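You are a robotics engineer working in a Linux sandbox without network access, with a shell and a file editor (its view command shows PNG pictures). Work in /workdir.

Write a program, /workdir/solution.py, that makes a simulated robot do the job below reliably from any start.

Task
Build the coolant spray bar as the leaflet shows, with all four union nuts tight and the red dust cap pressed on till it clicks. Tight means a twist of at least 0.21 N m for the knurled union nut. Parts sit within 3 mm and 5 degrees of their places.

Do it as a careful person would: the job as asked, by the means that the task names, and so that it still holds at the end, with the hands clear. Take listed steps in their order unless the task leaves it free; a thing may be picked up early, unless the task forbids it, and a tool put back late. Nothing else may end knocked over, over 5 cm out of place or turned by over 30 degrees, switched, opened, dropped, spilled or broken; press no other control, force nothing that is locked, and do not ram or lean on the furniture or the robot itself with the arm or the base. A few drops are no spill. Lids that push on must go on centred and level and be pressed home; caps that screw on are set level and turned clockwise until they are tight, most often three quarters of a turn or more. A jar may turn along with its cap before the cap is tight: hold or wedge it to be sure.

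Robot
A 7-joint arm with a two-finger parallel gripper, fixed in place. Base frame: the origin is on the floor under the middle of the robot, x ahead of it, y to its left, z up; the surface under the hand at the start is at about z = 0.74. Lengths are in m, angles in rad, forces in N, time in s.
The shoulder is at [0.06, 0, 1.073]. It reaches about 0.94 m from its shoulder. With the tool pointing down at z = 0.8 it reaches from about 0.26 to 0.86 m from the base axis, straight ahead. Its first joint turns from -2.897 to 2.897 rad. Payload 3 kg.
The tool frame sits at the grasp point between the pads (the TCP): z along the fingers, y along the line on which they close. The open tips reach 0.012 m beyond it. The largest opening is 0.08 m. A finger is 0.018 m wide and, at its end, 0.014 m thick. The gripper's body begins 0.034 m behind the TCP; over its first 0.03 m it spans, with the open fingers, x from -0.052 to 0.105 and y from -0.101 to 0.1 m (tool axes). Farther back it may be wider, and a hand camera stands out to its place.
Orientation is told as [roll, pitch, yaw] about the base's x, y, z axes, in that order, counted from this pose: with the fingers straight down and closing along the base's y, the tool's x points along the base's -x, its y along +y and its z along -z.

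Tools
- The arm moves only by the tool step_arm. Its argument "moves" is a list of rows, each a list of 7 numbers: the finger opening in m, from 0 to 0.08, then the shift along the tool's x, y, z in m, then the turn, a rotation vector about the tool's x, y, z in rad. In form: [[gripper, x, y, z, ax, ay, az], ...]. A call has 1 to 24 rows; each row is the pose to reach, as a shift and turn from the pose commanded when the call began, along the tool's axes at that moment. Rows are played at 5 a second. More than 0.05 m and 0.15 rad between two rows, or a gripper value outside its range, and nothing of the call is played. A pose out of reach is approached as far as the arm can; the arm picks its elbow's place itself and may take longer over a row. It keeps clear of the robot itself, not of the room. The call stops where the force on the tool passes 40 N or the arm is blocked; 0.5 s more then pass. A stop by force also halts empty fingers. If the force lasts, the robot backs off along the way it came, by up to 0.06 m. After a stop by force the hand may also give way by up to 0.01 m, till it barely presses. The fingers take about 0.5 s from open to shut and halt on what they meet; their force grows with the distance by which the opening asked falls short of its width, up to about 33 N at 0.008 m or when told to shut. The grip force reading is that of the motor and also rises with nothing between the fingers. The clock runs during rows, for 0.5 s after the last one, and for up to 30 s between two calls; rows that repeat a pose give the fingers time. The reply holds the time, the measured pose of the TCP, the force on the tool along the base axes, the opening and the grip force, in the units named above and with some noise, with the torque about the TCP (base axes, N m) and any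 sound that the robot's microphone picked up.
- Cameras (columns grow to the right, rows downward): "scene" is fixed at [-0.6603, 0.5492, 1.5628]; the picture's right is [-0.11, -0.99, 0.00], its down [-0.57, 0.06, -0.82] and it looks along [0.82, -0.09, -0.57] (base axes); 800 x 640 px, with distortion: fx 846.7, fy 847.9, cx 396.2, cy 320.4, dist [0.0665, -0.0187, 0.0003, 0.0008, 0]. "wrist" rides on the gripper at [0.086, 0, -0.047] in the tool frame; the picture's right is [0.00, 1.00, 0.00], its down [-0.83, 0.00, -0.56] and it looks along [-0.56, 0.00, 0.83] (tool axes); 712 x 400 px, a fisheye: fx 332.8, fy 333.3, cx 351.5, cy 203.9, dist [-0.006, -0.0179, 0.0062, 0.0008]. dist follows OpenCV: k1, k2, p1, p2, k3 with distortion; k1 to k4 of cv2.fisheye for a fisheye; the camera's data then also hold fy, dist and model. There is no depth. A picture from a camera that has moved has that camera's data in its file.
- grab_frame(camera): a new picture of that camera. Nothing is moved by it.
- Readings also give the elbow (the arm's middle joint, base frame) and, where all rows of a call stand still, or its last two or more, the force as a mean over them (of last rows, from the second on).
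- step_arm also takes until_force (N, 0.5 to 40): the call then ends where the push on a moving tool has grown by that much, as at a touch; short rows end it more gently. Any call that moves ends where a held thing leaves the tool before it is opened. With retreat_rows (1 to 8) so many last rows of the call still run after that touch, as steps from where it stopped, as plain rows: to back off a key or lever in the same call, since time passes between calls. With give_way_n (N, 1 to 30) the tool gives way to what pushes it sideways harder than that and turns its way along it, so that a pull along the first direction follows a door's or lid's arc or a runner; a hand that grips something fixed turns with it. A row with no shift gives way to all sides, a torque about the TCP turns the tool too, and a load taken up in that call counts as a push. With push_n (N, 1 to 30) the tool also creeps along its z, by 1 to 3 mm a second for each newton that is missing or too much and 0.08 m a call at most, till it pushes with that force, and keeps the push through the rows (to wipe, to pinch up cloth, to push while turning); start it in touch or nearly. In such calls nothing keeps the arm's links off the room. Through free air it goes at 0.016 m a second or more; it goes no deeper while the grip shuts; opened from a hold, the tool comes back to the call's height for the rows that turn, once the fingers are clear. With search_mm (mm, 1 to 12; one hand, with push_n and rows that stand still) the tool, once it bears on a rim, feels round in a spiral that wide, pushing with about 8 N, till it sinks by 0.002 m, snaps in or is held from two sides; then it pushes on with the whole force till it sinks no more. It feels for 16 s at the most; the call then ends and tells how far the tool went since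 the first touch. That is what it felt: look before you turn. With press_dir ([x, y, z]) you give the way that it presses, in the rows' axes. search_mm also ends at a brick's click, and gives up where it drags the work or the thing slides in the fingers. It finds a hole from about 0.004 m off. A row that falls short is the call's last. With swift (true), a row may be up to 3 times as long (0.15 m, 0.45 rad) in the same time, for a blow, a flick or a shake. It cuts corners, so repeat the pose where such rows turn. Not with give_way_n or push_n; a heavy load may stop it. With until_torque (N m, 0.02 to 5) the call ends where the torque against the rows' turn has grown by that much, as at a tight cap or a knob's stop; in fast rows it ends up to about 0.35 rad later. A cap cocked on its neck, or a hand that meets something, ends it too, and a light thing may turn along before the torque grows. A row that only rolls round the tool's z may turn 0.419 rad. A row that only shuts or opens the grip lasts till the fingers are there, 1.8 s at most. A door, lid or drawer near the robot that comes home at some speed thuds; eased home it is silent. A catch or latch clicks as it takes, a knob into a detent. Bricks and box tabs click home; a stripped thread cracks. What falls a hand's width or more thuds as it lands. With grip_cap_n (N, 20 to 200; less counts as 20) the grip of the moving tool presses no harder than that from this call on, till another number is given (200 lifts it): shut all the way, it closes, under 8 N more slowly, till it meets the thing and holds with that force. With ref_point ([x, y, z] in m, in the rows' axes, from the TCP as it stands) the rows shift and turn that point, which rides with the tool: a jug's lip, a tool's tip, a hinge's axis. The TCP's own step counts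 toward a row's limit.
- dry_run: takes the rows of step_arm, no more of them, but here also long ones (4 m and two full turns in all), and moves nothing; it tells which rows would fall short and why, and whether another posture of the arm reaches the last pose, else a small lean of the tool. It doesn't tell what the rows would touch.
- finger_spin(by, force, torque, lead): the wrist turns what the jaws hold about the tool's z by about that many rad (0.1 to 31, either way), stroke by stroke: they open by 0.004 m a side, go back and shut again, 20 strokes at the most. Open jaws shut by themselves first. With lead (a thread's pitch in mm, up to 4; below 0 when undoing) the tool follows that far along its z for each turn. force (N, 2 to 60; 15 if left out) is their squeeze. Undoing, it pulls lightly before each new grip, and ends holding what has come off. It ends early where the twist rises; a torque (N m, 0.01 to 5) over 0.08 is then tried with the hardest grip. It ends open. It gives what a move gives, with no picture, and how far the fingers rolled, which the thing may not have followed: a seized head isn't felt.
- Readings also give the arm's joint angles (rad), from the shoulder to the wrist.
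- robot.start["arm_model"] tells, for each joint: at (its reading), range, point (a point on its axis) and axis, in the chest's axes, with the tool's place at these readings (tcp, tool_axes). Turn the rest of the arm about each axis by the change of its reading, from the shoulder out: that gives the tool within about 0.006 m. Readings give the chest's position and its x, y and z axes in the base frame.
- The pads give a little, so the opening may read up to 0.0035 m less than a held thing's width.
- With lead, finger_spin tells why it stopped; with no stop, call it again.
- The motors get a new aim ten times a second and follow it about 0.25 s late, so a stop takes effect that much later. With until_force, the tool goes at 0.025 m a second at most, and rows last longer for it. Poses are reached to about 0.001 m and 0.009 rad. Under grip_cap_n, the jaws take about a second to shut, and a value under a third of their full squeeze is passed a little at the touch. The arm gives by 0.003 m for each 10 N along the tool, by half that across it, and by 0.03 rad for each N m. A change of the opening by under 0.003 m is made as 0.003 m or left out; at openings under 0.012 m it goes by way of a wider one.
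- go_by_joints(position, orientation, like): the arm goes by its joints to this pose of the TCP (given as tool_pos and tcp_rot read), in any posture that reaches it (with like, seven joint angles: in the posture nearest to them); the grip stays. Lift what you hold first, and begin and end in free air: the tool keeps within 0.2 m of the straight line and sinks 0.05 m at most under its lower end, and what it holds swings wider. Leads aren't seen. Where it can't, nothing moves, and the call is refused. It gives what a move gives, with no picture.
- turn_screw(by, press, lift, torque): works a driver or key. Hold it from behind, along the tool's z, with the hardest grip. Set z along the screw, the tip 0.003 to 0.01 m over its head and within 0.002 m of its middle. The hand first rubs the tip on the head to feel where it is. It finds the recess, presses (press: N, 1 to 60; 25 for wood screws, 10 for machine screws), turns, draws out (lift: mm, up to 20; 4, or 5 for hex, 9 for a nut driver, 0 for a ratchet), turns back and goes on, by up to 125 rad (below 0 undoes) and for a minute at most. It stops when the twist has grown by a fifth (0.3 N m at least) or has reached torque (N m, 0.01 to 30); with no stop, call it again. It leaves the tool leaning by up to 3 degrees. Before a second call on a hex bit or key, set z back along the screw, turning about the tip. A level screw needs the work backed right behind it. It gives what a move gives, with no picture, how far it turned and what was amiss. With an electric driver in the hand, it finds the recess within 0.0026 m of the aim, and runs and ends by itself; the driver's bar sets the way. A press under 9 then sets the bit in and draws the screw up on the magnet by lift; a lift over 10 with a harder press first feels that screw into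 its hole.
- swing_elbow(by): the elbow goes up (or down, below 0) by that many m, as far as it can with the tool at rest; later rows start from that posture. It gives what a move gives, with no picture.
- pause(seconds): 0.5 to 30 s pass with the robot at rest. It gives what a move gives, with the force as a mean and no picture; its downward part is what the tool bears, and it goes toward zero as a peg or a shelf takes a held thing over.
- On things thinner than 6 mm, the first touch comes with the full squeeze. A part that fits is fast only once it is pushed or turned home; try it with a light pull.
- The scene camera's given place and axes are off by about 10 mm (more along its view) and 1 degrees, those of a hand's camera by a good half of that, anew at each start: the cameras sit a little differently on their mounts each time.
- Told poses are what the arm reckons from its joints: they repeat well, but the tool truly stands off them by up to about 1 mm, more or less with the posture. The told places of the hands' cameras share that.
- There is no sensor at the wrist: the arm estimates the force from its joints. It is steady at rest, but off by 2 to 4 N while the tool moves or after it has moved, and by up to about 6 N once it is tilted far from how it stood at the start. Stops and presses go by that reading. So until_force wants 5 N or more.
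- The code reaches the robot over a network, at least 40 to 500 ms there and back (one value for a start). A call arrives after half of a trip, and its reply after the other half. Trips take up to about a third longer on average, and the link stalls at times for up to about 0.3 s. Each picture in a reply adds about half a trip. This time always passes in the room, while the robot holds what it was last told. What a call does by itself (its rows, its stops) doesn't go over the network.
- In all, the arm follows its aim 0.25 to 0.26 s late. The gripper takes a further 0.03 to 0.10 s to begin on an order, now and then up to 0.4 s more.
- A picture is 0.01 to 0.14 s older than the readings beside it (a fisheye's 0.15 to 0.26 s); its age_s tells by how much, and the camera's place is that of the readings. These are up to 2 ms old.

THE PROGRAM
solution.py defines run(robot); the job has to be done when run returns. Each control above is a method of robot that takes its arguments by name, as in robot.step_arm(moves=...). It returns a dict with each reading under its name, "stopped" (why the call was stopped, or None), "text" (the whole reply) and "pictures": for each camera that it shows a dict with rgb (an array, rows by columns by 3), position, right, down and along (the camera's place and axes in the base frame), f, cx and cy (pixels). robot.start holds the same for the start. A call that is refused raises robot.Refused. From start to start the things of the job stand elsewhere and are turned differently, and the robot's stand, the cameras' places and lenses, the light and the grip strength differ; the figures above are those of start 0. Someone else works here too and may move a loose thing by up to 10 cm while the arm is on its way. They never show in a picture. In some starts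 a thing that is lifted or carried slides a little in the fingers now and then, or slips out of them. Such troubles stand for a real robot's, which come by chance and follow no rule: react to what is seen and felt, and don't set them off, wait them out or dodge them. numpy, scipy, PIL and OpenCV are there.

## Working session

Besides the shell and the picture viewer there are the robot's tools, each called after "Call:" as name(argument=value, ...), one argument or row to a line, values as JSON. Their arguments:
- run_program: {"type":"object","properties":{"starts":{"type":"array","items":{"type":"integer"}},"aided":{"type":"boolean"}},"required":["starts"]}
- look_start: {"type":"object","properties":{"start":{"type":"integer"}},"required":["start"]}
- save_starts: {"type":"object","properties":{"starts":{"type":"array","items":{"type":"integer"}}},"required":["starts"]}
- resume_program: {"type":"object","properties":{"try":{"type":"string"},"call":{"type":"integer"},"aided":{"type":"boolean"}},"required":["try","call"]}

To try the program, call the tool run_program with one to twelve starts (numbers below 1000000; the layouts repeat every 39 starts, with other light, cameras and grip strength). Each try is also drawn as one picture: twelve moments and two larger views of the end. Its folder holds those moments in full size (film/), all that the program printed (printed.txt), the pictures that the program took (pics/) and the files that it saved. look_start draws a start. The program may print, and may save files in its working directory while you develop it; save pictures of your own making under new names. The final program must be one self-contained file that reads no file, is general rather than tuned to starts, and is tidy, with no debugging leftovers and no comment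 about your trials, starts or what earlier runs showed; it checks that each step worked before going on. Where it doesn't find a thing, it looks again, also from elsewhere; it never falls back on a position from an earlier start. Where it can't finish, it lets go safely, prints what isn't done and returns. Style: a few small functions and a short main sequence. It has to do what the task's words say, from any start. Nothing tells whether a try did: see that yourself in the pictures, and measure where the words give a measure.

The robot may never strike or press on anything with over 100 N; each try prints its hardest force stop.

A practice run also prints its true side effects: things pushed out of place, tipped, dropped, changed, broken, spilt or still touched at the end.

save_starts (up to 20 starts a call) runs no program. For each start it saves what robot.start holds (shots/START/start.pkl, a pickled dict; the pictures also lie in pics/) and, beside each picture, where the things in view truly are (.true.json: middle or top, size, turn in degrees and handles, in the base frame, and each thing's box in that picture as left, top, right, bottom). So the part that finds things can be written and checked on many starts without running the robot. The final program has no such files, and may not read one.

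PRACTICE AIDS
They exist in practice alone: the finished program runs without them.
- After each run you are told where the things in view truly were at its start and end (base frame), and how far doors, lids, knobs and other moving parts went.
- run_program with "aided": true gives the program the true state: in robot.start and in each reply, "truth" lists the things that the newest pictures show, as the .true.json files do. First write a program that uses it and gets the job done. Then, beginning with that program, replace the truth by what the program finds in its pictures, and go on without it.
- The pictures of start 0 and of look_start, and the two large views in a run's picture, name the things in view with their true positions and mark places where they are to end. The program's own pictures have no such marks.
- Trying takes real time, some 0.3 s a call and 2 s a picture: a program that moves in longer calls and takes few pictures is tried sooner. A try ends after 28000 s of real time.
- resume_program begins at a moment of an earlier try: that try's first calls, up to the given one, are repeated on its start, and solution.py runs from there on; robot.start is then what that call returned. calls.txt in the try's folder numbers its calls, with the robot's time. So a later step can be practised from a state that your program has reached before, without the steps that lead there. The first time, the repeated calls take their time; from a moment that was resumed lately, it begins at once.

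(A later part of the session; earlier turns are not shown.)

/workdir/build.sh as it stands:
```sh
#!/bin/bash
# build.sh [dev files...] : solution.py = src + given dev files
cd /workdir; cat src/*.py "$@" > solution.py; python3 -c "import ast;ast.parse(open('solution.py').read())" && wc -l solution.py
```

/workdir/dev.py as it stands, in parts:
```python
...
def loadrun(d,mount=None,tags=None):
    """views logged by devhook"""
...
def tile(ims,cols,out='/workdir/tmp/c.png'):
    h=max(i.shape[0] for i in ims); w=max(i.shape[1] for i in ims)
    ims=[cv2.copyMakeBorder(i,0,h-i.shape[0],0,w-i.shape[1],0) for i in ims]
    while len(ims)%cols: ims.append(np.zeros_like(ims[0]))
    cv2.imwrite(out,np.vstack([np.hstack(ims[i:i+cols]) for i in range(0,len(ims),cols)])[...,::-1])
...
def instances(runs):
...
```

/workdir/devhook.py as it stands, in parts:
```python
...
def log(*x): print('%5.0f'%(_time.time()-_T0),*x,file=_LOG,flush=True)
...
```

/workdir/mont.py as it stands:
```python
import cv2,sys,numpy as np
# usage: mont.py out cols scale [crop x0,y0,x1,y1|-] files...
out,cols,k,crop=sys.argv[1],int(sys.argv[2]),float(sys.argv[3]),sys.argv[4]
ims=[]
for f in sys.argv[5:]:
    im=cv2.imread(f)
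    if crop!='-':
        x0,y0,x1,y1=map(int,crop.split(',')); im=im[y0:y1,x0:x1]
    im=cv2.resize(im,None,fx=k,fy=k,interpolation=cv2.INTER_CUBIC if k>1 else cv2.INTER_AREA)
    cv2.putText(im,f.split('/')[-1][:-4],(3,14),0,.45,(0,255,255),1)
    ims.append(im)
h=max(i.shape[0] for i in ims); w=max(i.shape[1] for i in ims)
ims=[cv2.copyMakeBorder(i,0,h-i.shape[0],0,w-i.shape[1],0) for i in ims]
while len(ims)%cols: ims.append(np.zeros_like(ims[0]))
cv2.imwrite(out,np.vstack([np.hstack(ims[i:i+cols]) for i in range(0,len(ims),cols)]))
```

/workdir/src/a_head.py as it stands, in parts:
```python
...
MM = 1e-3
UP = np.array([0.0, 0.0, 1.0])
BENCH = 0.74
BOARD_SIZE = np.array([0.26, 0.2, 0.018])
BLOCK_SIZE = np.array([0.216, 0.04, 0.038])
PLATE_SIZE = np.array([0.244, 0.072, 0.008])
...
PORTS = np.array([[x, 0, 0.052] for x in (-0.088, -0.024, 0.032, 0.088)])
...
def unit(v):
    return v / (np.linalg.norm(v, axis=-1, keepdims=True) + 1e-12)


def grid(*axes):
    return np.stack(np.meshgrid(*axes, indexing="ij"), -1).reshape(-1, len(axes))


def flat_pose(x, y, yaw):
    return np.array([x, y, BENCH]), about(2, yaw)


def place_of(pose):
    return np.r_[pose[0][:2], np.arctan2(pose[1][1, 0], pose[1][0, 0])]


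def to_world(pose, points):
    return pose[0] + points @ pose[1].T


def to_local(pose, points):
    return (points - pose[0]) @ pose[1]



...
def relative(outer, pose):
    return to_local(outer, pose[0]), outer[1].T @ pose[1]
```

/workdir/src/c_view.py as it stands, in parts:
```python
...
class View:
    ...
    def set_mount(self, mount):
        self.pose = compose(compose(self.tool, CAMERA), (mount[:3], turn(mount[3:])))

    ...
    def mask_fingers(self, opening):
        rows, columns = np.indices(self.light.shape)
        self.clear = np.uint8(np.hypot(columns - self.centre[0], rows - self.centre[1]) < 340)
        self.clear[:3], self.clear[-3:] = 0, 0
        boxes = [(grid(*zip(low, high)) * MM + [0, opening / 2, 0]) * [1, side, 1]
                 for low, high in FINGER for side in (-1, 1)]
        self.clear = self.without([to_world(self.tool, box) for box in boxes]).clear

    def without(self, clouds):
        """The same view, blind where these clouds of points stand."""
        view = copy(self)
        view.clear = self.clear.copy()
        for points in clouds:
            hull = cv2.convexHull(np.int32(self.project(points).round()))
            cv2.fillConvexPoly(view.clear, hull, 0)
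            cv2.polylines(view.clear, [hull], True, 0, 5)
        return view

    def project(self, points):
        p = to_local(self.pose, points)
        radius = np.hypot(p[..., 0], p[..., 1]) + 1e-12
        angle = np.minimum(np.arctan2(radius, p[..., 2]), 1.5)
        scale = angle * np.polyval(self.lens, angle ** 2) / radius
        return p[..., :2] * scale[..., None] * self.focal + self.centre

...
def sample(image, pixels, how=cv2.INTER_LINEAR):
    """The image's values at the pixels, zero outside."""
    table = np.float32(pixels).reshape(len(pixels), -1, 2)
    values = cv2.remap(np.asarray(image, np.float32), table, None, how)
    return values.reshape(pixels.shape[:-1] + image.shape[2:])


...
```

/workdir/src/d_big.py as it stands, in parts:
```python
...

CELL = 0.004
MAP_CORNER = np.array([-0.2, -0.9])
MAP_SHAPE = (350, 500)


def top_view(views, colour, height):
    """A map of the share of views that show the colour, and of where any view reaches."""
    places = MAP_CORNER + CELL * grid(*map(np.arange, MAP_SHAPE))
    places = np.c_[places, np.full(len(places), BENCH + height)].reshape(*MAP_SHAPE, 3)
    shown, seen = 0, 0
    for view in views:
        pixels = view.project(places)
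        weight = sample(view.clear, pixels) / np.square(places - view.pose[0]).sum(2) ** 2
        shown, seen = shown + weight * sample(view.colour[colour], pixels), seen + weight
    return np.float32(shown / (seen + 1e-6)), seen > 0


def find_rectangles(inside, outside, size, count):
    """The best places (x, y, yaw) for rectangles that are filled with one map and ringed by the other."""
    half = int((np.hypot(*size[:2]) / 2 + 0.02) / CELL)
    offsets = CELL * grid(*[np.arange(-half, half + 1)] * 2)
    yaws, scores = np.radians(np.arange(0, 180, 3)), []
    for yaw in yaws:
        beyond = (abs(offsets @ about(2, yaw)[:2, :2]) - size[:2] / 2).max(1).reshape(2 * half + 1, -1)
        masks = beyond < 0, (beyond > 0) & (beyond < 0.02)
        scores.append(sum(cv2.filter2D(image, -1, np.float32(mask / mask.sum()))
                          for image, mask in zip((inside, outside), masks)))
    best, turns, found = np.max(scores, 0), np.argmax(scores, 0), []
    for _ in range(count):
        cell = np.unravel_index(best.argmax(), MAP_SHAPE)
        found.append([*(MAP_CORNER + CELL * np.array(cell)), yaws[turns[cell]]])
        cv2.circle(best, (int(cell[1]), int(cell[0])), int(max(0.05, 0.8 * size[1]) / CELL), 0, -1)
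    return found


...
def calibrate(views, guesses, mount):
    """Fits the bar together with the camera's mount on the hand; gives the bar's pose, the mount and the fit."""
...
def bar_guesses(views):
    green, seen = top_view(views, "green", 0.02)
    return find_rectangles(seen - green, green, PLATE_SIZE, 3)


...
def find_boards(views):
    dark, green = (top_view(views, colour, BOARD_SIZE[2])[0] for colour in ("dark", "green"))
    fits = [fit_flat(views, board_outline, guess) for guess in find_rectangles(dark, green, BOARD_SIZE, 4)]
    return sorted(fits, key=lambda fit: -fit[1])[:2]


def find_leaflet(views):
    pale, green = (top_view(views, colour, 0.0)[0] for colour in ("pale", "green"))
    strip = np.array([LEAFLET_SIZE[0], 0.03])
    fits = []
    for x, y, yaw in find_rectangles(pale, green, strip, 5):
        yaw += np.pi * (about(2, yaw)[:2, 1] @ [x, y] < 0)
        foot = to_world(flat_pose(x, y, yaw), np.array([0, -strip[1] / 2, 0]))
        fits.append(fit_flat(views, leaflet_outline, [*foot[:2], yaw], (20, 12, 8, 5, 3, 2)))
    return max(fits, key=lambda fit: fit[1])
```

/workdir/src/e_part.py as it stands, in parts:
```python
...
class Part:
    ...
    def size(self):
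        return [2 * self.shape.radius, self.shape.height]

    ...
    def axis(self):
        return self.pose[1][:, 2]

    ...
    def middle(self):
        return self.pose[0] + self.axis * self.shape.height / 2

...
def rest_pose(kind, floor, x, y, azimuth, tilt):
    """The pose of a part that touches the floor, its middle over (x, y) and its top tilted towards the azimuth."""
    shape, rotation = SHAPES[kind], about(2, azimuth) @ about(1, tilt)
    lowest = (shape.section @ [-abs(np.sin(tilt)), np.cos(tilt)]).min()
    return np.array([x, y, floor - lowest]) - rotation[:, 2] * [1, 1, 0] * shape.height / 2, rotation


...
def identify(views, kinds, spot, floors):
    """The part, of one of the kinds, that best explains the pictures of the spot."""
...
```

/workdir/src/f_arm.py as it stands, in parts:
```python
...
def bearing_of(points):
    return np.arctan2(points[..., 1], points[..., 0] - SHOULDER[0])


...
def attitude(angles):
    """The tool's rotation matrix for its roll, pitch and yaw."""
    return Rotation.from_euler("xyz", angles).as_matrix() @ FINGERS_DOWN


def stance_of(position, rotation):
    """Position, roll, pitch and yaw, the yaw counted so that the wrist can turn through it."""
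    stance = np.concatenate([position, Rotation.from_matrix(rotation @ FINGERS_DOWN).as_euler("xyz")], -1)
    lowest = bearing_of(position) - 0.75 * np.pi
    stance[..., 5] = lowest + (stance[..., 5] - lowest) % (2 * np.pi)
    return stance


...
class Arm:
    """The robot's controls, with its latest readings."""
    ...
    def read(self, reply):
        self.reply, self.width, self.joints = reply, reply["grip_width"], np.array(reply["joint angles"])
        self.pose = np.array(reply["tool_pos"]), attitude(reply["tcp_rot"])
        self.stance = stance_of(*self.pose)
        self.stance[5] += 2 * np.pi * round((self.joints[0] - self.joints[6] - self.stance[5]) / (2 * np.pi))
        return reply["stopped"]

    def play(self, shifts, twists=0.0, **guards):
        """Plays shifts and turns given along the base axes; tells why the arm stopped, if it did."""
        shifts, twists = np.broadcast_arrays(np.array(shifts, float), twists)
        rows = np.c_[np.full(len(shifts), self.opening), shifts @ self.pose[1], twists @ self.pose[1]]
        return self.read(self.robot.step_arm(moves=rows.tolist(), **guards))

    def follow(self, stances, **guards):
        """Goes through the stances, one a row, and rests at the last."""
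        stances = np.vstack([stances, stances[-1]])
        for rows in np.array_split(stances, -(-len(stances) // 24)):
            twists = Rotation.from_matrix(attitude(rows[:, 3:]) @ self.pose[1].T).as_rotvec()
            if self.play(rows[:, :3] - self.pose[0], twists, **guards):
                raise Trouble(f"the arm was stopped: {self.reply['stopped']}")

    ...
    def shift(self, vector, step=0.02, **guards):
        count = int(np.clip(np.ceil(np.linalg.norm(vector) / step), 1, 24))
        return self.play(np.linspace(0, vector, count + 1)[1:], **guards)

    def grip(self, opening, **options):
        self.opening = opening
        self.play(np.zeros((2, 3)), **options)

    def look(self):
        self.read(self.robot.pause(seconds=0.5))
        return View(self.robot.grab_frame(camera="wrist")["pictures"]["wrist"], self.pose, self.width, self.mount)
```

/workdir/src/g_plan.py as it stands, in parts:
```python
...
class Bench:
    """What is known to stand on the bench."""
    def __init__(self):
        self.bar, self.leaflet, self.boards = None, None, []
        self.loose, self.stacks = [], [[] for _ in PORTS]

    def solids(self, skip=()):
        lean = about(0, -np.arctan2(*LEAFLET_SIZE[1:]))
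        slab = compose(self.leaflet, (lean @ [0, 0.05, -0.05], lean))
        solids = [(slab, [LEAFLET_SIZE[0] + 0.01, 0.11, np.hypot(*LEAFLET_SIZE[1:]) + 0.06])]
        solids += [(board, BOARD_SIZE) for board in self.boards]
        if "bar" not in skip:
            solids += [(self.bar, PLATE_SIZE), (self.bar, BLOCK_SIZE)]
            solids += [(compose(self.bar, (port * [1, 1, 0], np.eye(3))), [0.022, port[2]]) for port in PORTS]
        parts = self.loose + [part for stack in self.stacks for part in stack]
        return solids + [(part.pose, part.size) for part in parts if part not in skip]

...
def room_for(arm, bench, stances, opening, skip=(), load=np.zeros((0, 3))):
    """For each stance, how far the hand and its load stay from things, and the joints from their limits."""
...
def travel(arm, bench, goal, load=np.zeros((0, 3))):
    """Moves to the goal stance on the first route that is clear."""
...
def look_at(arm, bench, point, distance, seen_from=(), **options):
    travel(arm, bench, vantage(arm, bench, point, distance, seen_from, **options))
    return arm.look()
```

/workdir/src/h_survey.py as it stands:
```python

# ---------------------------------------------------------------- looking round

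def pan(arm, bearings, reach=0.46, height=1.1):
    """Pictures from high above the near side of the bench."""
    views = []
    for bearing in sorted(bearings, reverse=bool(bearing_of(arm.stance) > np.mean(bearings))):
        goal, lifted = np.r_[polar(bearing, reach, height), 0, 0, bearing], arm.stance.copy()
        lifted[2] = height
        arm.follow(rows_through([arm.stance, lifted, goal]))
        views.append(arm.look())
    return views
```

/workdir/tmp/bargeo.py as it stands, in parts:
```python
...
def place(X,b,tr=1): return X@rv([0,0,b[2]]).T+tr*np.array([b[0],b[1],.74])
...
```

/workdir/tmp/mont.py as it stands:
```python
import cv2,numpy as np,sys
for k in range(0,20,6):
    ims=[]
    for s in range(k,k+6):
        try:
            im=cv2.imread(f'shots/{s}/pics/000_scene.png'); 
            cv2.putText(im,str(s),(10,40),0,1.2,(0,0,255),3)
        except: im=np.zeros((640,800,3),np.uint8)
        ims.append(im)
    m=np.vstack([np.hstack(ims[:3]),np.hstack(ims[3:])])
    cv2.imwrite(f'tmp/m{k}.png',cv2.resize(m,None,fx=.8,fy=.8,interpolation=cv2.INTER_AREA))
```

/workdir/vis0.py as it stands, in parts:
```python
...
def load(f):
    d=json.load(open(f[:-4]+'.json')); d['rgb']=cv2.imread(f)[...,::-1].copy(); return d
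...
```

View /workdir/tmp/c.png

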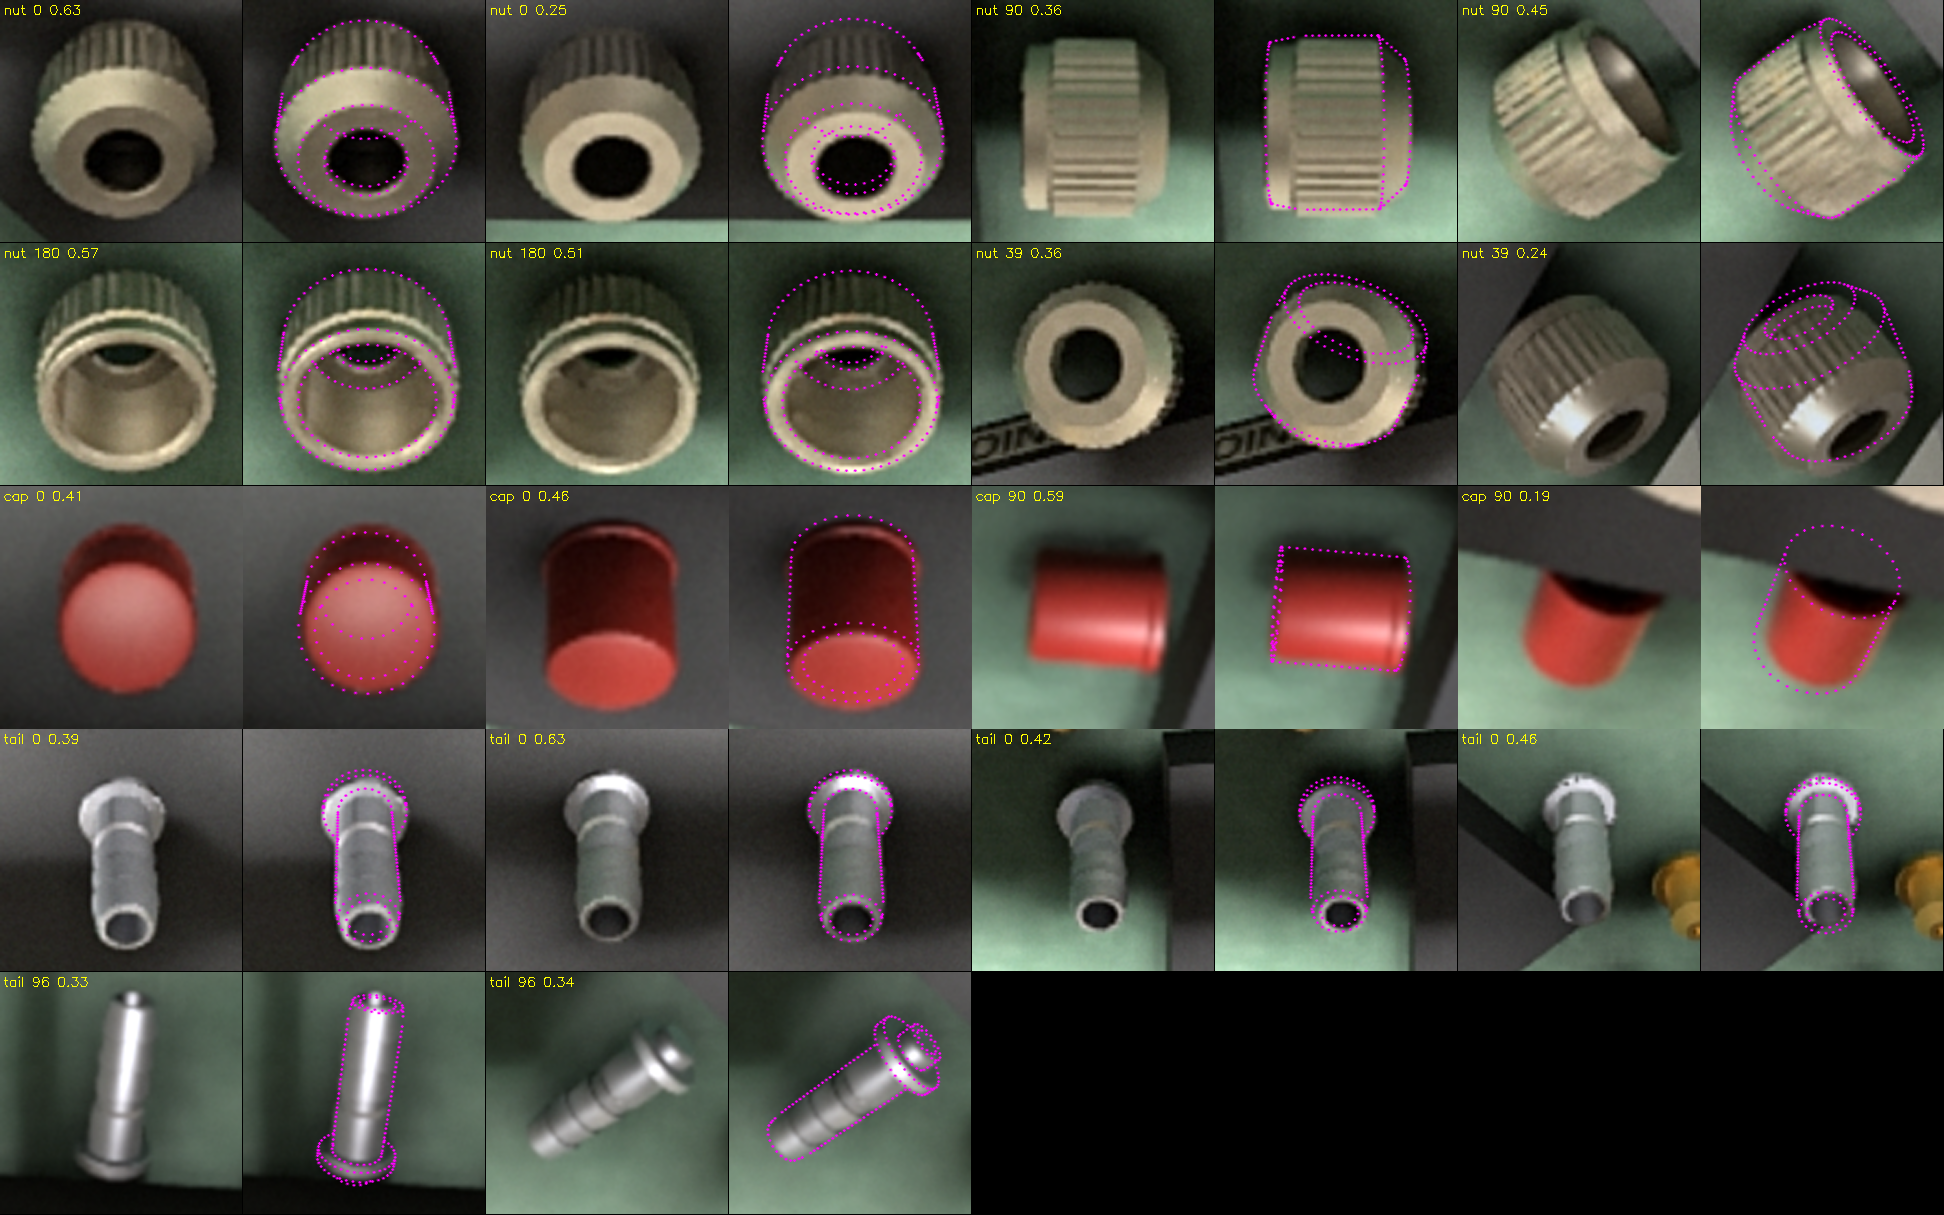

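```bash
cd /workdir; cat > tmp/xlib.py <<'E'
KIND={'white check valve':'valve','steel hose tail':'tail','blue strainer':'strainer','brass spray jet':'jet','knurled union nut':'nut','red dust cap':'cap'}
def brief(arm):
    r=arm.reply; extra=[l[:230] for l in r['text'].split('\n') if not l.startswith(('time_s','tool_pos','tcp_rot','contact_f','wrist_t','grip_','joint','elbow','chest','truth'))]
    return f"t{r['time_s']} {r['tool_pos']} F{r['contact_force']} w{r['grip_width']} {extra}"
def run(robot):
    import traceback
    try: run2(robot)
    except Exception: print(traceback.format_exc()[-900:])
def setup(robot):
    arm=Arm(robot); bench=Bench(); T=robot.start['truth']
    B=[t for t in T if t['name']=='spray bar body'][0]; b=bearing_of(np.array(B['centre']))
    TAG[0]='pan'; V=pan(arm,b+np.radians([-30,0,30]))
    bench.bar,arm.mount,q=calibrate(V,[[*B['centre'][:2],np.radians(B['yaw'])]],arm.mount)
    bench.boards=[flat_pose(*f[0]) for f in find_boards(V)]; bench.leaflet=flat_pose(*find_leaflet(V)[0])
    TAG[0]='cal'; C=[]
    for i in range(4): C.append(look_at(arm,bench,bench.bar[0]+UP*.04,.16,C,pitches=[(0,),(-.45,),(0,),(.45,)][i]))
    bench.bar,arm.mount,q=calibrate(C,[place_of(bench.bar)],arm.mount); log('cal',q,arm.mount*1e3,place_of(bench.bar),bench.bar[0])
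    for t in T:
        if t['name'] in KIND:
            k=KIND[t['name']]; tilt=np.radians(t['tilt']); c=t['centre']
            floor=t['foot_top_z'][0] if t['tilt']==0 else BENCH
            bench.loose.append(Part(k,rest_pose(k,floor,c[0],c[1],np.radians(t['yaw']+90),tilt)))
    TAG[0]='x'
    return arm,bench
def settle(arm,goal,tol=.00035):
    for i in range(5):
        e=goal[:3]-arm.pose[0]
        if np.linalg.norm(e[:2])<tol: break
        arm.follow(goal[None])
def best(arm,bench,stances,opening,skip=()):
    gap,room=room_for(arm,bench,stances,opening,skip)
    cost=-np.minimum(gap,.006)*1000+10*(room<.3)+.1*abs(stances[:,5]-arm.stance[5]); return stances[cost.argmin()]
def yaws(pos,pitch=0):
    R=attitude(grid([0],[pitch],np.linspace(-np.pi,np.pi,24,endpoint=False))); return stance_of(np.tile(pos,(24,1)),R)
def lifted(s,h): return s+[0,0,h,0,0,0]
def tr(arm,part):
    arm.look(); p=part.middle
    c=[t for t in arm.truth if KIND.get(t['name'])==part.kind]
    t=min(c,key=lambda t:np.linalg.norm(t['centre']-p)) if c else None
    return t and (t['centre'],t['tilt'],t['foot_top_z'])
E
cat > tmp/x2.py <<'E'
def run2(robot):
    arm,bench=setup(robot)
    TIP={'valve':.0145,'strainer':.0145,'jet':.0085,'tail':.02,'nut':.0125,'cap':.006}
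    ENTRY={'valve':.792,'strainer':.792,'jet':.801,'tail':.801,'nut':.822,'cap':.840}
    SEAT={'valve':.779,'strainer':.779,'jet':.797,'tail':.797,'nut':.7895,'cap':.826}
    jobs=[('valve',0,(1.5,0)),('strainer',1,(0,2)),('strainer',2,(-3,0)),('strainer',3,(2,2)),('tail',0,(1.5,1)),('jet',1,(0,2)),('jet',2,(-3,0)),('jet',3,(1,0)),('nut',0,(1.5,1.5)),('nut',1,(0,3)),('cap',0,(1.5,0))]
    for kind,port,off in jobs:
        part=[p for p in bench.loose if p.kind==kind][0]
        C=[]
        for k in range(2): C.append(look_at(arm,bench,part.middle,.15,C,pitches=(0,)))
        found=identify(C,[kind],part.middle[:2],[part.pose[0][2]>.743]); log(kind,port,off,'seen',((found.pose[0]-part.pose[0])*1e3).round(1),found.fit)
        if found.axis[2]>.9: part.pose=found.pose
        op=part.size[0]+.012; arm.opening=op
        g=best(arm,bench,yaws(part.pose[0]+UP*(TIP[kind]+.012)),op,[part])
        travel(arm,bench,lifted(g,.06)); settle(arm,lifted(g,.06)); arm.shift(UP*(g[2]-arm.pose[0][2]),.01); arm.grip(0.); log(' grip',arm.width)
        hold=relative(arm.pose,part.pose); hold[0][1]=0; bench.loose.remove(part); arm.shift(UP*.07)
        entry=ENTRY[kind]+(.018 if (kind,port)==('nut',0) else 0)
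        seat=to_world(bench.bar,PORTS[port]); seat[2]=SEAT[kind]
        g=best(arm,bench,yaws(seat+UP*(TIP[kind]+.012)),op); R=attitude(g[3:]); g[:3]=seat-R@(hold[0]+np.r_[off,0]*MM)
        h=lifted(g,entry-SEAT[kind]+.01); travel(arm,bench,lifted(h,.02)); arm.shift(-UP*.02); settle(arm,h); arm.look()
        arm.shift(-UP*.008,.004)
        arm.play(np.zeros((3,3)),push_n=6,search_mm=4); log(' search','left %.1f'%((arm.pose[0][2]-g[2])*1e3),'lat',((arm.pose[0]-g[:3])@R*1e3)[:2].round(1),brief(arm))
        if kind=='cap':
            for n in (12,20,30):
                arm.play(np.zeros((12,3)),push_n=n); log(' push',n,'left %.1f'%((arm.pose[0][2]-g[2])*1e3),brief(arm))
        elif arm.pose[0][2]-g[2]>.002 and entry-SEAT[kind]-(arm.pose[0][2]-g[2])>.002:
            arm.shift(UP*(g[2]-arm.pose[0][2]),.002,until_force=6); log(' down','left %.1f'%((arm.pose[0][2]-g[2])*1e3),brief(arm))
        if kind=='nut' and port==0:
            for i in range(3):
                arm.read(robot.finger_spin(by=20,force=20,torque=.3,lead=1.5)); log(' spin',brief(arm))
                if 'torque asked' in arm.reply['text']: break
        arm.grip(op); arm.shift(UP*.05); part.pose=(seat,np.eye(3)); bench.stacks[port].append(part); log(' ->',tr(arm,part),seat)
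E
./build.sh devhook.py tmp/xlib.py tmp/x2.py
```

```text
810 solution.py
```

Call:
run_program(
  starts=[27],
  aided=true,
)

```text
start 27: the program ran to its end; ended at 603 s after 310 calls; force stops 1, the hardest at 40 N; side effects: none; picture: runs/013_start27/film.png
truly, at the start (base frame, m): spray bar body middle [0.479, 0.362, 0.766], turned -169.0 degrees; white check valve middle [0.347, 0.419, 0.751], turned -58.0 degrees; steel hose tail middle [0.218, 0.486, 0.761], turned -177.0 degrees; blue strainer middle [0.417, 0.5, 0.751], turned -155.0 degrees; brass spray jet middle [0.24, 0.427, 0.752], turned -75.0 degrees; blue strainer middle [0.194, 0.605, 0.756], turned 88.0 degrees; brass spray jet middle [0.378, 0.534, 0.767], turned -84.0 degrees; blue strainer middle [0.28, 0.52, 0.756], turned -10.0 degrees; brass spray jet middle [0.298, 0.375, 0.752], turned 43.0 degrees; knurled union nut middle [0.597, 0.108, 0.769], turned 23.0 degrees; knurled union nut middle [0.717, 0.148, 0.769], turned 152.0 degrees; knurled union nut middle [0.719, 0.323, 0.751], turned -95.0 degrees; knurled union nut middle [0.689, 0.012, 0.769], turned 16.0 degrees; red dust cap middle [0.787, 0.076, 0.767], turned 165.0 degrees; black parts board middle [0.687, 0.117, 0.749], turned -42.0 degrees
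truly, at the end (base frame, m): spray bar body middle [0.479, 0.362, 0.766], turned -170.0 degrees; steel hose tail middle [0.513, 0.448, 0.748], turned -162.0 degrees; brass spray jet middle [0.503, 0.367, 0.81], turned -65.0 degrees; blue strainer middle [0.448, 0.357, 0.79], turned 97.0 degrees; brass spray jet middle [0.448, 0.357, 0.81], turned -82.0 degrees; blue strainer middle [0.393, 0.346, 0.79], turned -1.0 degrees; brass spray jet middle [0.393, 0.346, 0.81], turned 48.0 degrees; knurled union nut middle [0.566, 0.378, 0.795], turned 11.0 degrees; knurled union nut middle [0.503, 0.367, 0.801], turned 151.0 degrees; knurled union nut middle [0.719, 0.323, 0.751], turned -95.0 degrees; knurled union nut middle [0.689, 0.012, 0.769], turned 16.0 degrees; red dust cap middle [0.567, 0.381, 0.816], turned 166.0 degrees; spray bar leaflet middle [0.782, 0.543, 0.873], turned -58.0 degrees; black parts board middle [0.687, 0.117, 0.749], turned -42.0 degrees; black parts board middle [0.29, 0.573, 0.749], turned -45.0 degrees
```

```bash
cd /workdir; cut -c1-420 $(ls -d runs/* | tail -1)/log.txt
```

```text
   21   elbow [-0.15  0.71  0.78  1.89 -0.14  1.01 -2.14] [ 0.29  0.56  0.3   1.88  0.24  1.02 -2.39] [0.1 0.5 0.2] 1.4
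   28   elbow [ 1.4   0.44 -0.67  2.18  0.44  0.66  1.46] [ 1.26  0.4  -0.53  2.18  0.33  0.63  1.54] [-0.2  0.  -0.1] 1.1
   35 cal 0.6222948522181494 [ 0.8062  0.8928 -1.6533  6.9316 -6.4707 -2.2234] [ 0.4789  0.3624 -2.9571] [0.4789 0.3624 0.7398]
   44 valve 0 (1.5, 0) seen [ 0.1 -0.2  0. ] 0.5421469911900284
   51  grip 0.0173
   66  search left -0.1 lat [ 0.7 -0.5] t76.1 [0.5653, 0.3793, 0.8048] F[0.1, -0.7, -1.3] w0.0173 ['mean force: [-0.08, -0.57, 1.6]', 'the tool went since the first touch: [-0.0001, -0.0001, -0.011]', 'stopped in row 3: it sank and bears again, or is held from two sides; the commanded pose is now the measured one']
   70  -> ([0.565, 0.379, 0.79], 0, [0.779, 0.801]) [0.5654 0.3785 0.779 ]
   78 strainer 1 (0, 2) seen [-0.2  0.   0. ] 0.5383712337265094
   81  grip 0.017
   85   elbow [ 1.2   0.48 -0.5   2.13  0.38  0.62  1.22] [ 0.99  0.44 -0.29  2.13  0.22  0.6   1.33] [0.3 0.4 0.9] 1.1
   96  search left -0.1 lat [-0.1  2. ] t110.1 [0.5022, 0.3671, 0.8052] F[0.7, -1.2, 0.8] w0.017 ['mean force: [0.27, -0.95, 2.77]', 'the tool went since the first touch: [0.0004, 0.0003, -0.0113]', 'stopped in row 3: it sank and bears again, or is held from two sides; the commanded pose is now the measured one']
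  100  -> ([0.502, 0.367, 0.79], 0, [0.779, 0.801]) [0.5025 0.3668 0.779 ]
  108 strainer 2 (-3, 0) seen [ 0.8 -0.3  0. ] 0.5435389584706505
  111  grip 0.017
  131  search left -0.1 lat [-2.4 -0. ] t148.0 [0.4477, 0.3561, 0.8056] F[0.9, 0.6, 1.2] w0.017 ['mean force: [-0.58, 0.47, 4.26]', 'the tool went since the first touch: [-0.0011, 0.0023, -0.0129]', 'stopped in row 3: it sank and bears again, or is held from two sides; the commanded pose is now the measured one']
  134  -> ([0.447, 0.356, 0.79], 0, [0.779, 0.801]) [0.4475 0.3565 0.779 ]
  141 strainer 3 (2, 2) seen [-0.  -0.2  0. ] 0.5593465097017497
  143  grip 0.017
  159  search left 0.3 lat [1.4 1.4] t183.9 [0.3934, 0.3454, 0.8054] F[-0.6, -1.1, 0.8] w0.017 ['mean force: [-2.28, -0.46, 4.9]', 'the tool went since the first touch: [-0.0012, 0.0005, -0.012]', 'stopped in row 3: it sank and bears again, or is held from two sides; the commanded pose is now the measured one']
  162  -> ([0.393, 0.345, 0.79], 0, [0.779, 0.801]) [0.3924 0.3463 0.779 ]
  170 tail 0 (1.5, 1) seen [-0.1  0.8  0. ] 0.5373415168246584
  173  grip 0.0113
  194  search left 1.0 lat [0.5 2.4] t227.5 [0.5649, 0.38, 0.8298] F[0.9, 0.4, -0.8] w0.0113 ['mean force: [-1.77, 0.18, 5.65]', 'the tool went since the first touch: [-0.0019, 0.0015, -0.0015]', 'stopped in row 3: it sank and bears again, or is held from two sides; the commanded pose is now the measured one']
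  198  -> ([0.565, 0.379, 0.819], 0, [0.797, 0.84]) [0.5654 0.3785 0.797 ]
  204   elbow [ 0.47  0.3   0.64  2.5  -0.44  0.43 -1.65] [ 0.87  0.25  0.28  2.52 -0.17  0.39 -1.84] [ 0.5  0.2 -0.4] 1.3
  206 jet 1 (0, 2) seen [0.3 0.3 0. ] 0.6217935335778908
  208  grip 0.011
  224  search left -0.5 lat [-1.3  0.5] t265.9 [0.5013, 0.3683, 0.8169] F[-0.2, -0.4, 0.7] w0.0113 ['mean force: [-1.94, -2.73, 5.7]', 'the tool went since the first touch: [-0.0014, 0.0006, -0.0009]', 'stops so far: 1, the hardest at 40 N', 'stopped in row 3: the force on the tool passed its limit at 40 N (the readings are from after the stop); the commanded pose is now the measured one']
  227  -> ([0.502, 0.368, 0.81], 0, [0.797, 0.822]) [0.5025 0.3668 0.797 ]
  233 jet 2 (-3, 0) seen [0.3 0.1 0. ] 0.5944203328727773
  236  grip 0.011
  254  search left -0.6 lat [-3.4 -0.8] t301.4 [0.4479, 0.3559, 0.817] F[-1.9, 1.2, 1.8] w0.011 ['mean force: [-0.99, 1.09, 5.88]', 'the tool went since the first touch: [0.0026, 0.0015, -0.0039]', 'stops so far: 1, the hardest at 40 N', 'stopped in row 3: it sank and bears again, or is held from two sides; the commanded pose is now the measured one']
  257  -> ([0.447, 0.357, 0.81], 0, [0.797, 0.822]) [0.4475 0.3565 0.797 ]
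  264 jet 3 (1, 0) seen [-0.   0.8  0. ] 0.5686768875586703
  270  grip 0.011
  290  search left -0.5 lat [1.6 1.3] t343.4 [0.3937, 0.3453, 0.8177] F[-1.0, 0.1, 1.4] w0.011 ['mean force: [-0.6, -1.67, 6.06]', 'the tool went since the first touch: [0.0016, -0.0008, -0.001]', 'stops so far: 1, the hardest at 40 N', 'stopped in row 3: it sank and bears again, or is held from two sides; the commanded pose is now the measured one']
  294  -> ([0.392, 0.346, 0.81], 0, [0.797, 0.822]) [0.3924 0.3463 0.797 ]
  301 nut 0 (1.5, 1.5) seen [-0.4  0.2  0. ] 0.590825746308553
  303  grip 0.029
  322  search left 1.1 lat [-1.1  1.3] t382.1 [0.5668, 0.3805, 0.815] F[0.0, -1.0, -1.8] w0.0292 ['mean force: [0.12, -1.94, 2.99]', 'the tool went since the first touch: [-0.001, 0.0011, -0.001]', 'stops so far: 1, the hardest at 40 N', 'stopped in row 3: it sank and bears again, or is held from two sides; the commanded pose is now the measured one']
  378  spin t444.6 [0.5657, 0.378, 0.8114] F[-0.4, -0.3, 0.5] w0.0453 ['mean force: [-0.53, -0.31, 0.52]', 'stops so far: 1, the hardest at 40 N', 'fingers rolled: 18.326', 'strokes: 7']
  421  spin t491.3 [0.5654, 0.3782, 0.811] F[-0.8, -0.1, 1.0] w0.046 ['mean force: [-0.8, -0.1, 1.14]', 'stops so far: 1, the hardest at 40 N', 'fingers rolled: 7.191', 'strokes: 5', 'stopped: the twist at the wrist rose to the torque asked for']
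  425  -> ([0.566, 0.379, 0.795], 0, [0.784, 0.807]) [0.5654 0.3785 0.7895]
  432   elbow [-0.26  0.75  0.55  1.7  -0.49  0.85 -2.63] [ 0.11  0.66  0.12  1.72 -0.1   0.78 -2.86] [ 0.2  0.2 -1. ] 1.4
  434 nut 1 (0, 3) seen [ 0.  -0.5  0. ] 0.5402451336515423
  438  grip 0.029
  468  search left 0.3 lat [0.7 3. ] t535.6 [0.5029, 0.3668, 0.8148] F[-0.4, -0.1, 0.3] w0.029 ['mean force: [0.12, -0.81, 3.51]', 'the tool went since the first touch: [0.0003, -0.0038, -0.0138]', 'stops so far: 1, the hardest at 40 N', 'stopped in row 3: it sank and bears again, or is held from two sides; the commanded pose is now the measured one']
  471  -> ([0.503, 0.367, 0.801], 0, [0.79, 0.813]) [0.5025 0.3668 0.7895]
  481 cap 0 (1.5, 0) seen [0.5 0.1 0. ] 0.586207719543309
  483  grip 0.0163
  529  search left -19.3 lat [-0.9  0.3] t589.4 [0.5666, 0.3802, 0.8248] F[-2.8, -1.0, 6.5] w0.0163 ['mean force: [-0.32, -0.13, 5.44]', 'the tool went since the first touch: [0.0001, 0.0015, -0.0001]', 'stops so far: 1, the hardest at 40 N']
  535  push 12 left -19.3 t592.4 [0.5666, 0.3802, 0.8248] F[-2.7, -1.7, 13.5] w0.0163 ['mean force: [-2.28, -1.38, 11.62]', 'stops so far: 1, the hardest at 40 N']
  541  push 20 left -20.1 t595.4 [0.5671, 0.3804, 0.824] F[-5.3, -3.4, 19.0] w0.0163 ['mean force: [-5.12, -3.29, 19.25]', 'stops so far: 1, the hardest at 40 N']
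  546  push 30 left -20.7 t598.4 [0.5675, 0.3807, 0.8234] F[-9.9, -6.3, 31.1] w0.0163 ['mean force: [-9.17, -5.83, 29.43]', 'stops so far: 1, the hardest at 40 N']
  552  -> ([0.567, 0.381, 0.816], 0, [0.807, 0.825]) [0.5654 0.3785 0.826 ]
```

```bash
cd /workdir; python3 - <<'E'
import json,glob,os
d='runs/013_start27'
L=[json.loads(l) for l in open(d+'/views.jsonl')]; F=sorted(glob.glob(d+'/pics/*_wrist.png'))[1:]
last=None
for i,(l,f) in enumerate(zip(L,F)):
    t=[(t['centre'],t['tilt']) for t in l['truth'] if 'tail' in t['name']]
    if t!=last: print(i,f[-13:],t,[round(x,3) for x in l['p']])
    last=t
os.system('python3 mont.py tmp/c.png 3 .9 - '+' '.join(F[i] for i in (25,26,29,30,33,37,41,42,49)))
E
```

```text
0 003_wrist.png [([0.218, 0.486, 0.761], 0)] [0.512, 0.086, 1.1]
25 178_wrist.png [([0.567, 0.378, 0.832], 0)] [0.567, 0.378, 0.843]
26 185_wrist.png [([0.565, 0.379, 0.819], 0)] [0.565, 0.38, 0.88]
30 214_wrist.png [([0.513, 0.448, 0.748], 96)] [0.501, 0.368, 0.867]
```

View /workdir/tmp/c.png

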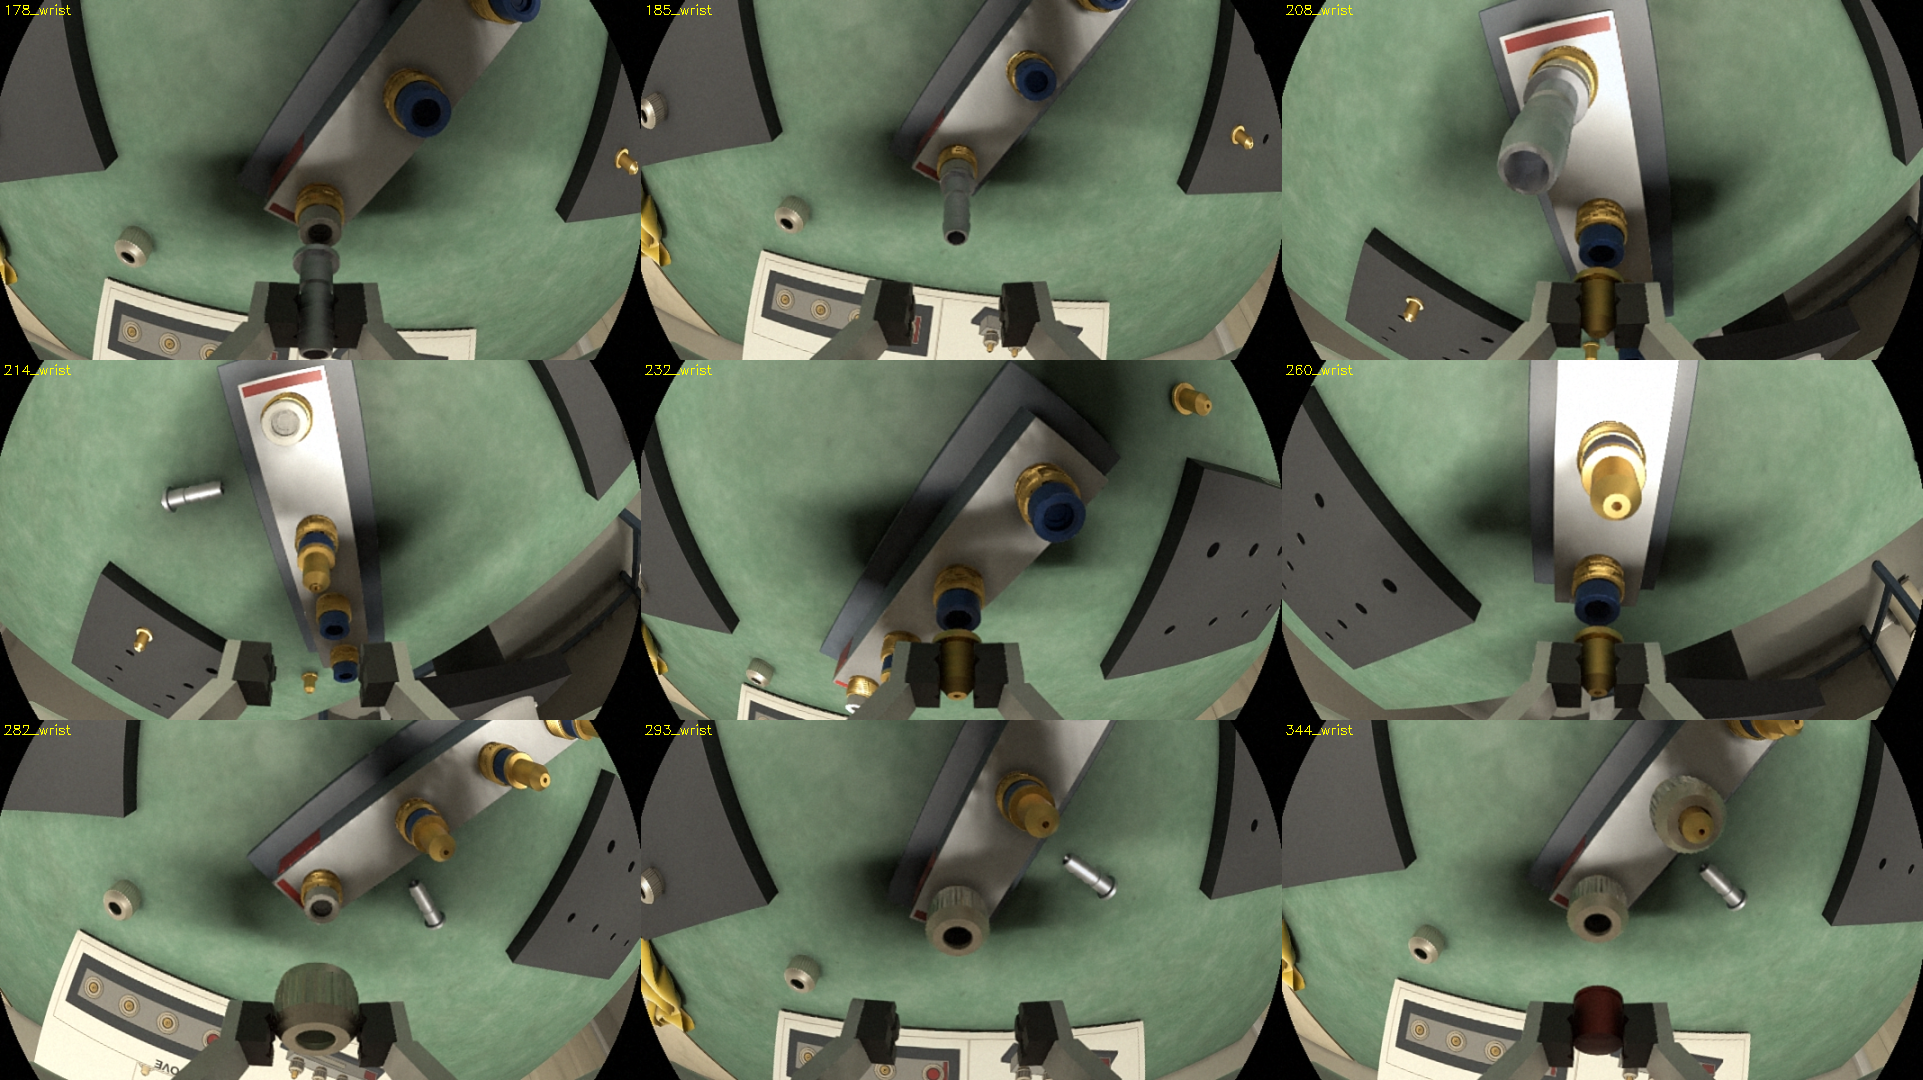

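```bash
cd /workdir
python3 - <<'E'
s=open('/workdir/src/d_big.py').read()
a=s.index('CELL = 0.004'); b=s.index('def find_rectangles')
s=s[:a]+'''CELL = 0.004
MAP_CORNER = np.array([-0.3, -1.0])
MAP_SHAPE = (350, 500)
MAP_PLACES = (MAP_CORNER + CELL * grid(*map(np.arange, MAP_SHAPE))).reshape(*MAP_SHAPE, 2)


def top_view(views, masks, height):
    """A map of the share of views whose mask is set there, and one of how closely the views see each place."""
    places = np.dstack([MAP_PLACES, np.broadcast_to(BENCH + height, MAP_SHAPE)])
    shown, seen = 0, 0
    for view, mask in zip(views, masks):
        pixels = view.project(places)
        weight = sample(view.clear, pixels) / np.square(places - view.pose[0]).sum(2)
        shown, seen = shown + weight * sample(mask, pixels), seen + weight
    return np.float32(shown / (seen + 1e-6)), seen


def colour_map(views, colour, height):
    return top_view(views, [view.colour[colour] for view in views], height)[0]


'''+s[b:]
s=s.replace('''    green, seen = top_view(views, "green", 0.02)
    return find_rectangles(seen - green, green, PLATE_SIZE, 3)''','''    other = top_view(views, [~view.colour["green"] for view in views], 0.02)[0]
    return find_rectangles(other, colour_map(views, "green", 0.02), PLATE_SIZE, 3)''')
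s=s.replace('top_view(views, colour, BOARD_SIZE[2])[0]','colour_map(views, colour, BOARD_SIZE[2])').replace('top_view(views, colour, 0.0)[0]','colour_map(views, colour, 0.0)')
s+='''

def find_bench_top(views):
    """A map of how far each place lies inside the green bench's edge."""
    green = cv2.morphologyEx(np.uint8(colour_map(views, "green", 0.0) > 0.6), cv2.MORPH_OPEN, np.ones((5, 5)))
    _, labels, sizes, _ = cv2.connectedComponentsWithStats(green)
    large = (sizes[:, -1] > 0.1 * green.sum())[labels] & (green > 0)
    top = cv2.fillConvexPoly(np.zeros_like(green), cv2.convexHull(cv2.findNonZero(np.uint8(large))), 1)
    return CELL * cv2.distanceTransform(top, cv2.DIST_L2, 5)
'''
open('/workdir/src/d_big.py','w').write(s)
s=open('/workdir/src/c_view.py').read()
a=s.index('    def without('); b=s.index('    def project')
s=s[:a]+'''    def covered(self, clouds):
        """The pixels that these clouds of points cover."""
        mask = np.zeros(self.light.shape, np.uint8)
        for points in clouds:
            ahead = points[unit(to_local(self.pose, points))[:, 2] > 0.1]
            if len(ahead):
                cv2.fillConvexPoly(mask, cv2.convexHull(np.int32(self.project(ahead).round())), 1)
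        return cv2.dilate(mask, np.ones((5, 5))) > 0

    def without(self, clouds):
        view = copy(self)
        view.clear = self.clear & ~self.covered(clouds)
        return view

'''+s[b:]
s=s.replace("self.clear = np.uint8(np.hypot(columns - self.centre[0], rows - self.centre[1]) < 340)","self.clear = np.hypot(columns - self.centre[0], rows - self.centre[1]) < 340").replace("self.clear[-3:] = 0, 0","self.clear[-3:] = False, False")
s=s.replace("self.clear = self.without([to_world(self.tool, box) for box in boxes]).clear","self.clear &= ~self.covered([to_world(self.tool, box) for box in boxes])")
open('/workdir/src/c_view.py','w').write(s)
E
cat >> src/h_survey.py <<'E'


def box_pieces(pose, size, count=4):
    """A box as clouds of corner points, cut small because the lens bends long edges."""
    corners = grid([0, 1], [0, 1], [0, count])
    return [to_world(pose, ((corners + cell) / count - [0.5, 0.5, 0]) * size)
            for cell in grid(range(count), range(count), [0])]


def standing_out(view, bench):
    """The pixels that show neither bench nor board."""
    boards = view.covered([piece for board in bench.boards for piece in box_pieces(board, BOARD_SIZE)])
    usual = cv2.medianBlur(np.uint8(np.minimum(view.light, 255)), 71)
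    bright = view.light > 1.25 * np.where(usual < 20, 20, usual) + 8
    coloured = view.colour["blue"] | view.colour["brass"] | view.colour["red"]
    return ~view.colour["green"] & (~boards | bright) | coloured


def find_spots(views, bench):
    """Places where something small seems to lie."""
    floor = np.float32(bench.on_board(MAP_PLACES) * BOARD_SIZE[2])
    share, seen = top_view(views, [standing_out(view, bench) for view in views], floor + 0.01)
    share = cv2.GaussianBlur(share, (0, 0), 1.2) * (bench.top > 0.004)
    return share
E
python3 - <<'E'
s=open('/workdir/src/g_plan.py').read()
s=s.replace('''        self.bar, self.leaflet, self.boards = None, None, []
''','''        self.top, self.bar, self.leaflet, self.boards = None, None, None, []
''').replace('''    def solids(''','''    def on_board(self, places, margin=0.0):
        inside = [abs((places - board[0][:2]) @ board[1][:2, :2]) < BOARD_SIZE[:2] / 2 - margin for board in self.boards]
        return np.all(inside, -1).any(0)

    def solids(''')
open('/workdir/src/g_plan.py','w').write(s)
E
cat >> dev.py <<'E'
def loadbench(d):
    V=loadrun(d); b=Bench(); P=[v for v in V if v.tag=='pan']; C=[v for v in V if v.tag=='cal']
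    s=int(d.split('start')[1])%39; B=json.load(open(f'/workdir/shots/{s}/pics/000_scene.true.json'))['things'][0]
    b.bar,m,q=calibrate(C,[[*B['centre'][:2],np.radians(B['yaw'])]],np.zeros(6))
    for v in V: v.set_mount(m)
    b.boards=[flat_pose(*f[0]) for f in find_boards(P)]; b.leaflet=flat_pose(*find_leaflet(P)[0]); b.top=find_bench_top(P)
    return b,V
E
cat > tmp/t5.py <<'E'
import sys; sys.path.insert(0,'/workdir')
from dev import *
ims=[]
for d in sorted(glob.glob('runs/012_*')):
    b,V=loadbench(d)
    for tags in (['pan'],['mid']):
        W=[v for v in V if v.tag in tags]
        W=[v.without(box_pieces(b.bar,PLATE_SIZE)+box_pieces(b.bar,BLOCK_SIZE+[0,0,.014])) for v in W]
        sh=find_spots(W,b)
        im=np.uint8(np.dstack([sh*255]*3)); im[...,2]=np.maximum(im[...,2],(b.top>0)*60)
        for t in W[0].truth:
            if t['size'][0]<.05: cv2.circle(im,tuple(np.int32((np.array(t['centre'][:2])-MAP_CORNER)/CELL).tolist()[::-1]),6,(255,0,0))
        ims.append(cv2.resize(im[80:330,230:490],None,fx=2,fy=2))
tile(ims,4)
E
python3 tmp/t5.py
```

```text
Traceback (most recent call last):
  File "/workdir/tmp/t5.py", line 12, in <module>
    if t['size'][0]<.05: cv2.circle(im,tuple(np.int32((np.array(t['centre'][:2])-MAP_CORNER)/CELL).tolist()[::-1]),6,(255,0,0))
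       ~^^^^^^^^
KeyError: 'size'
```

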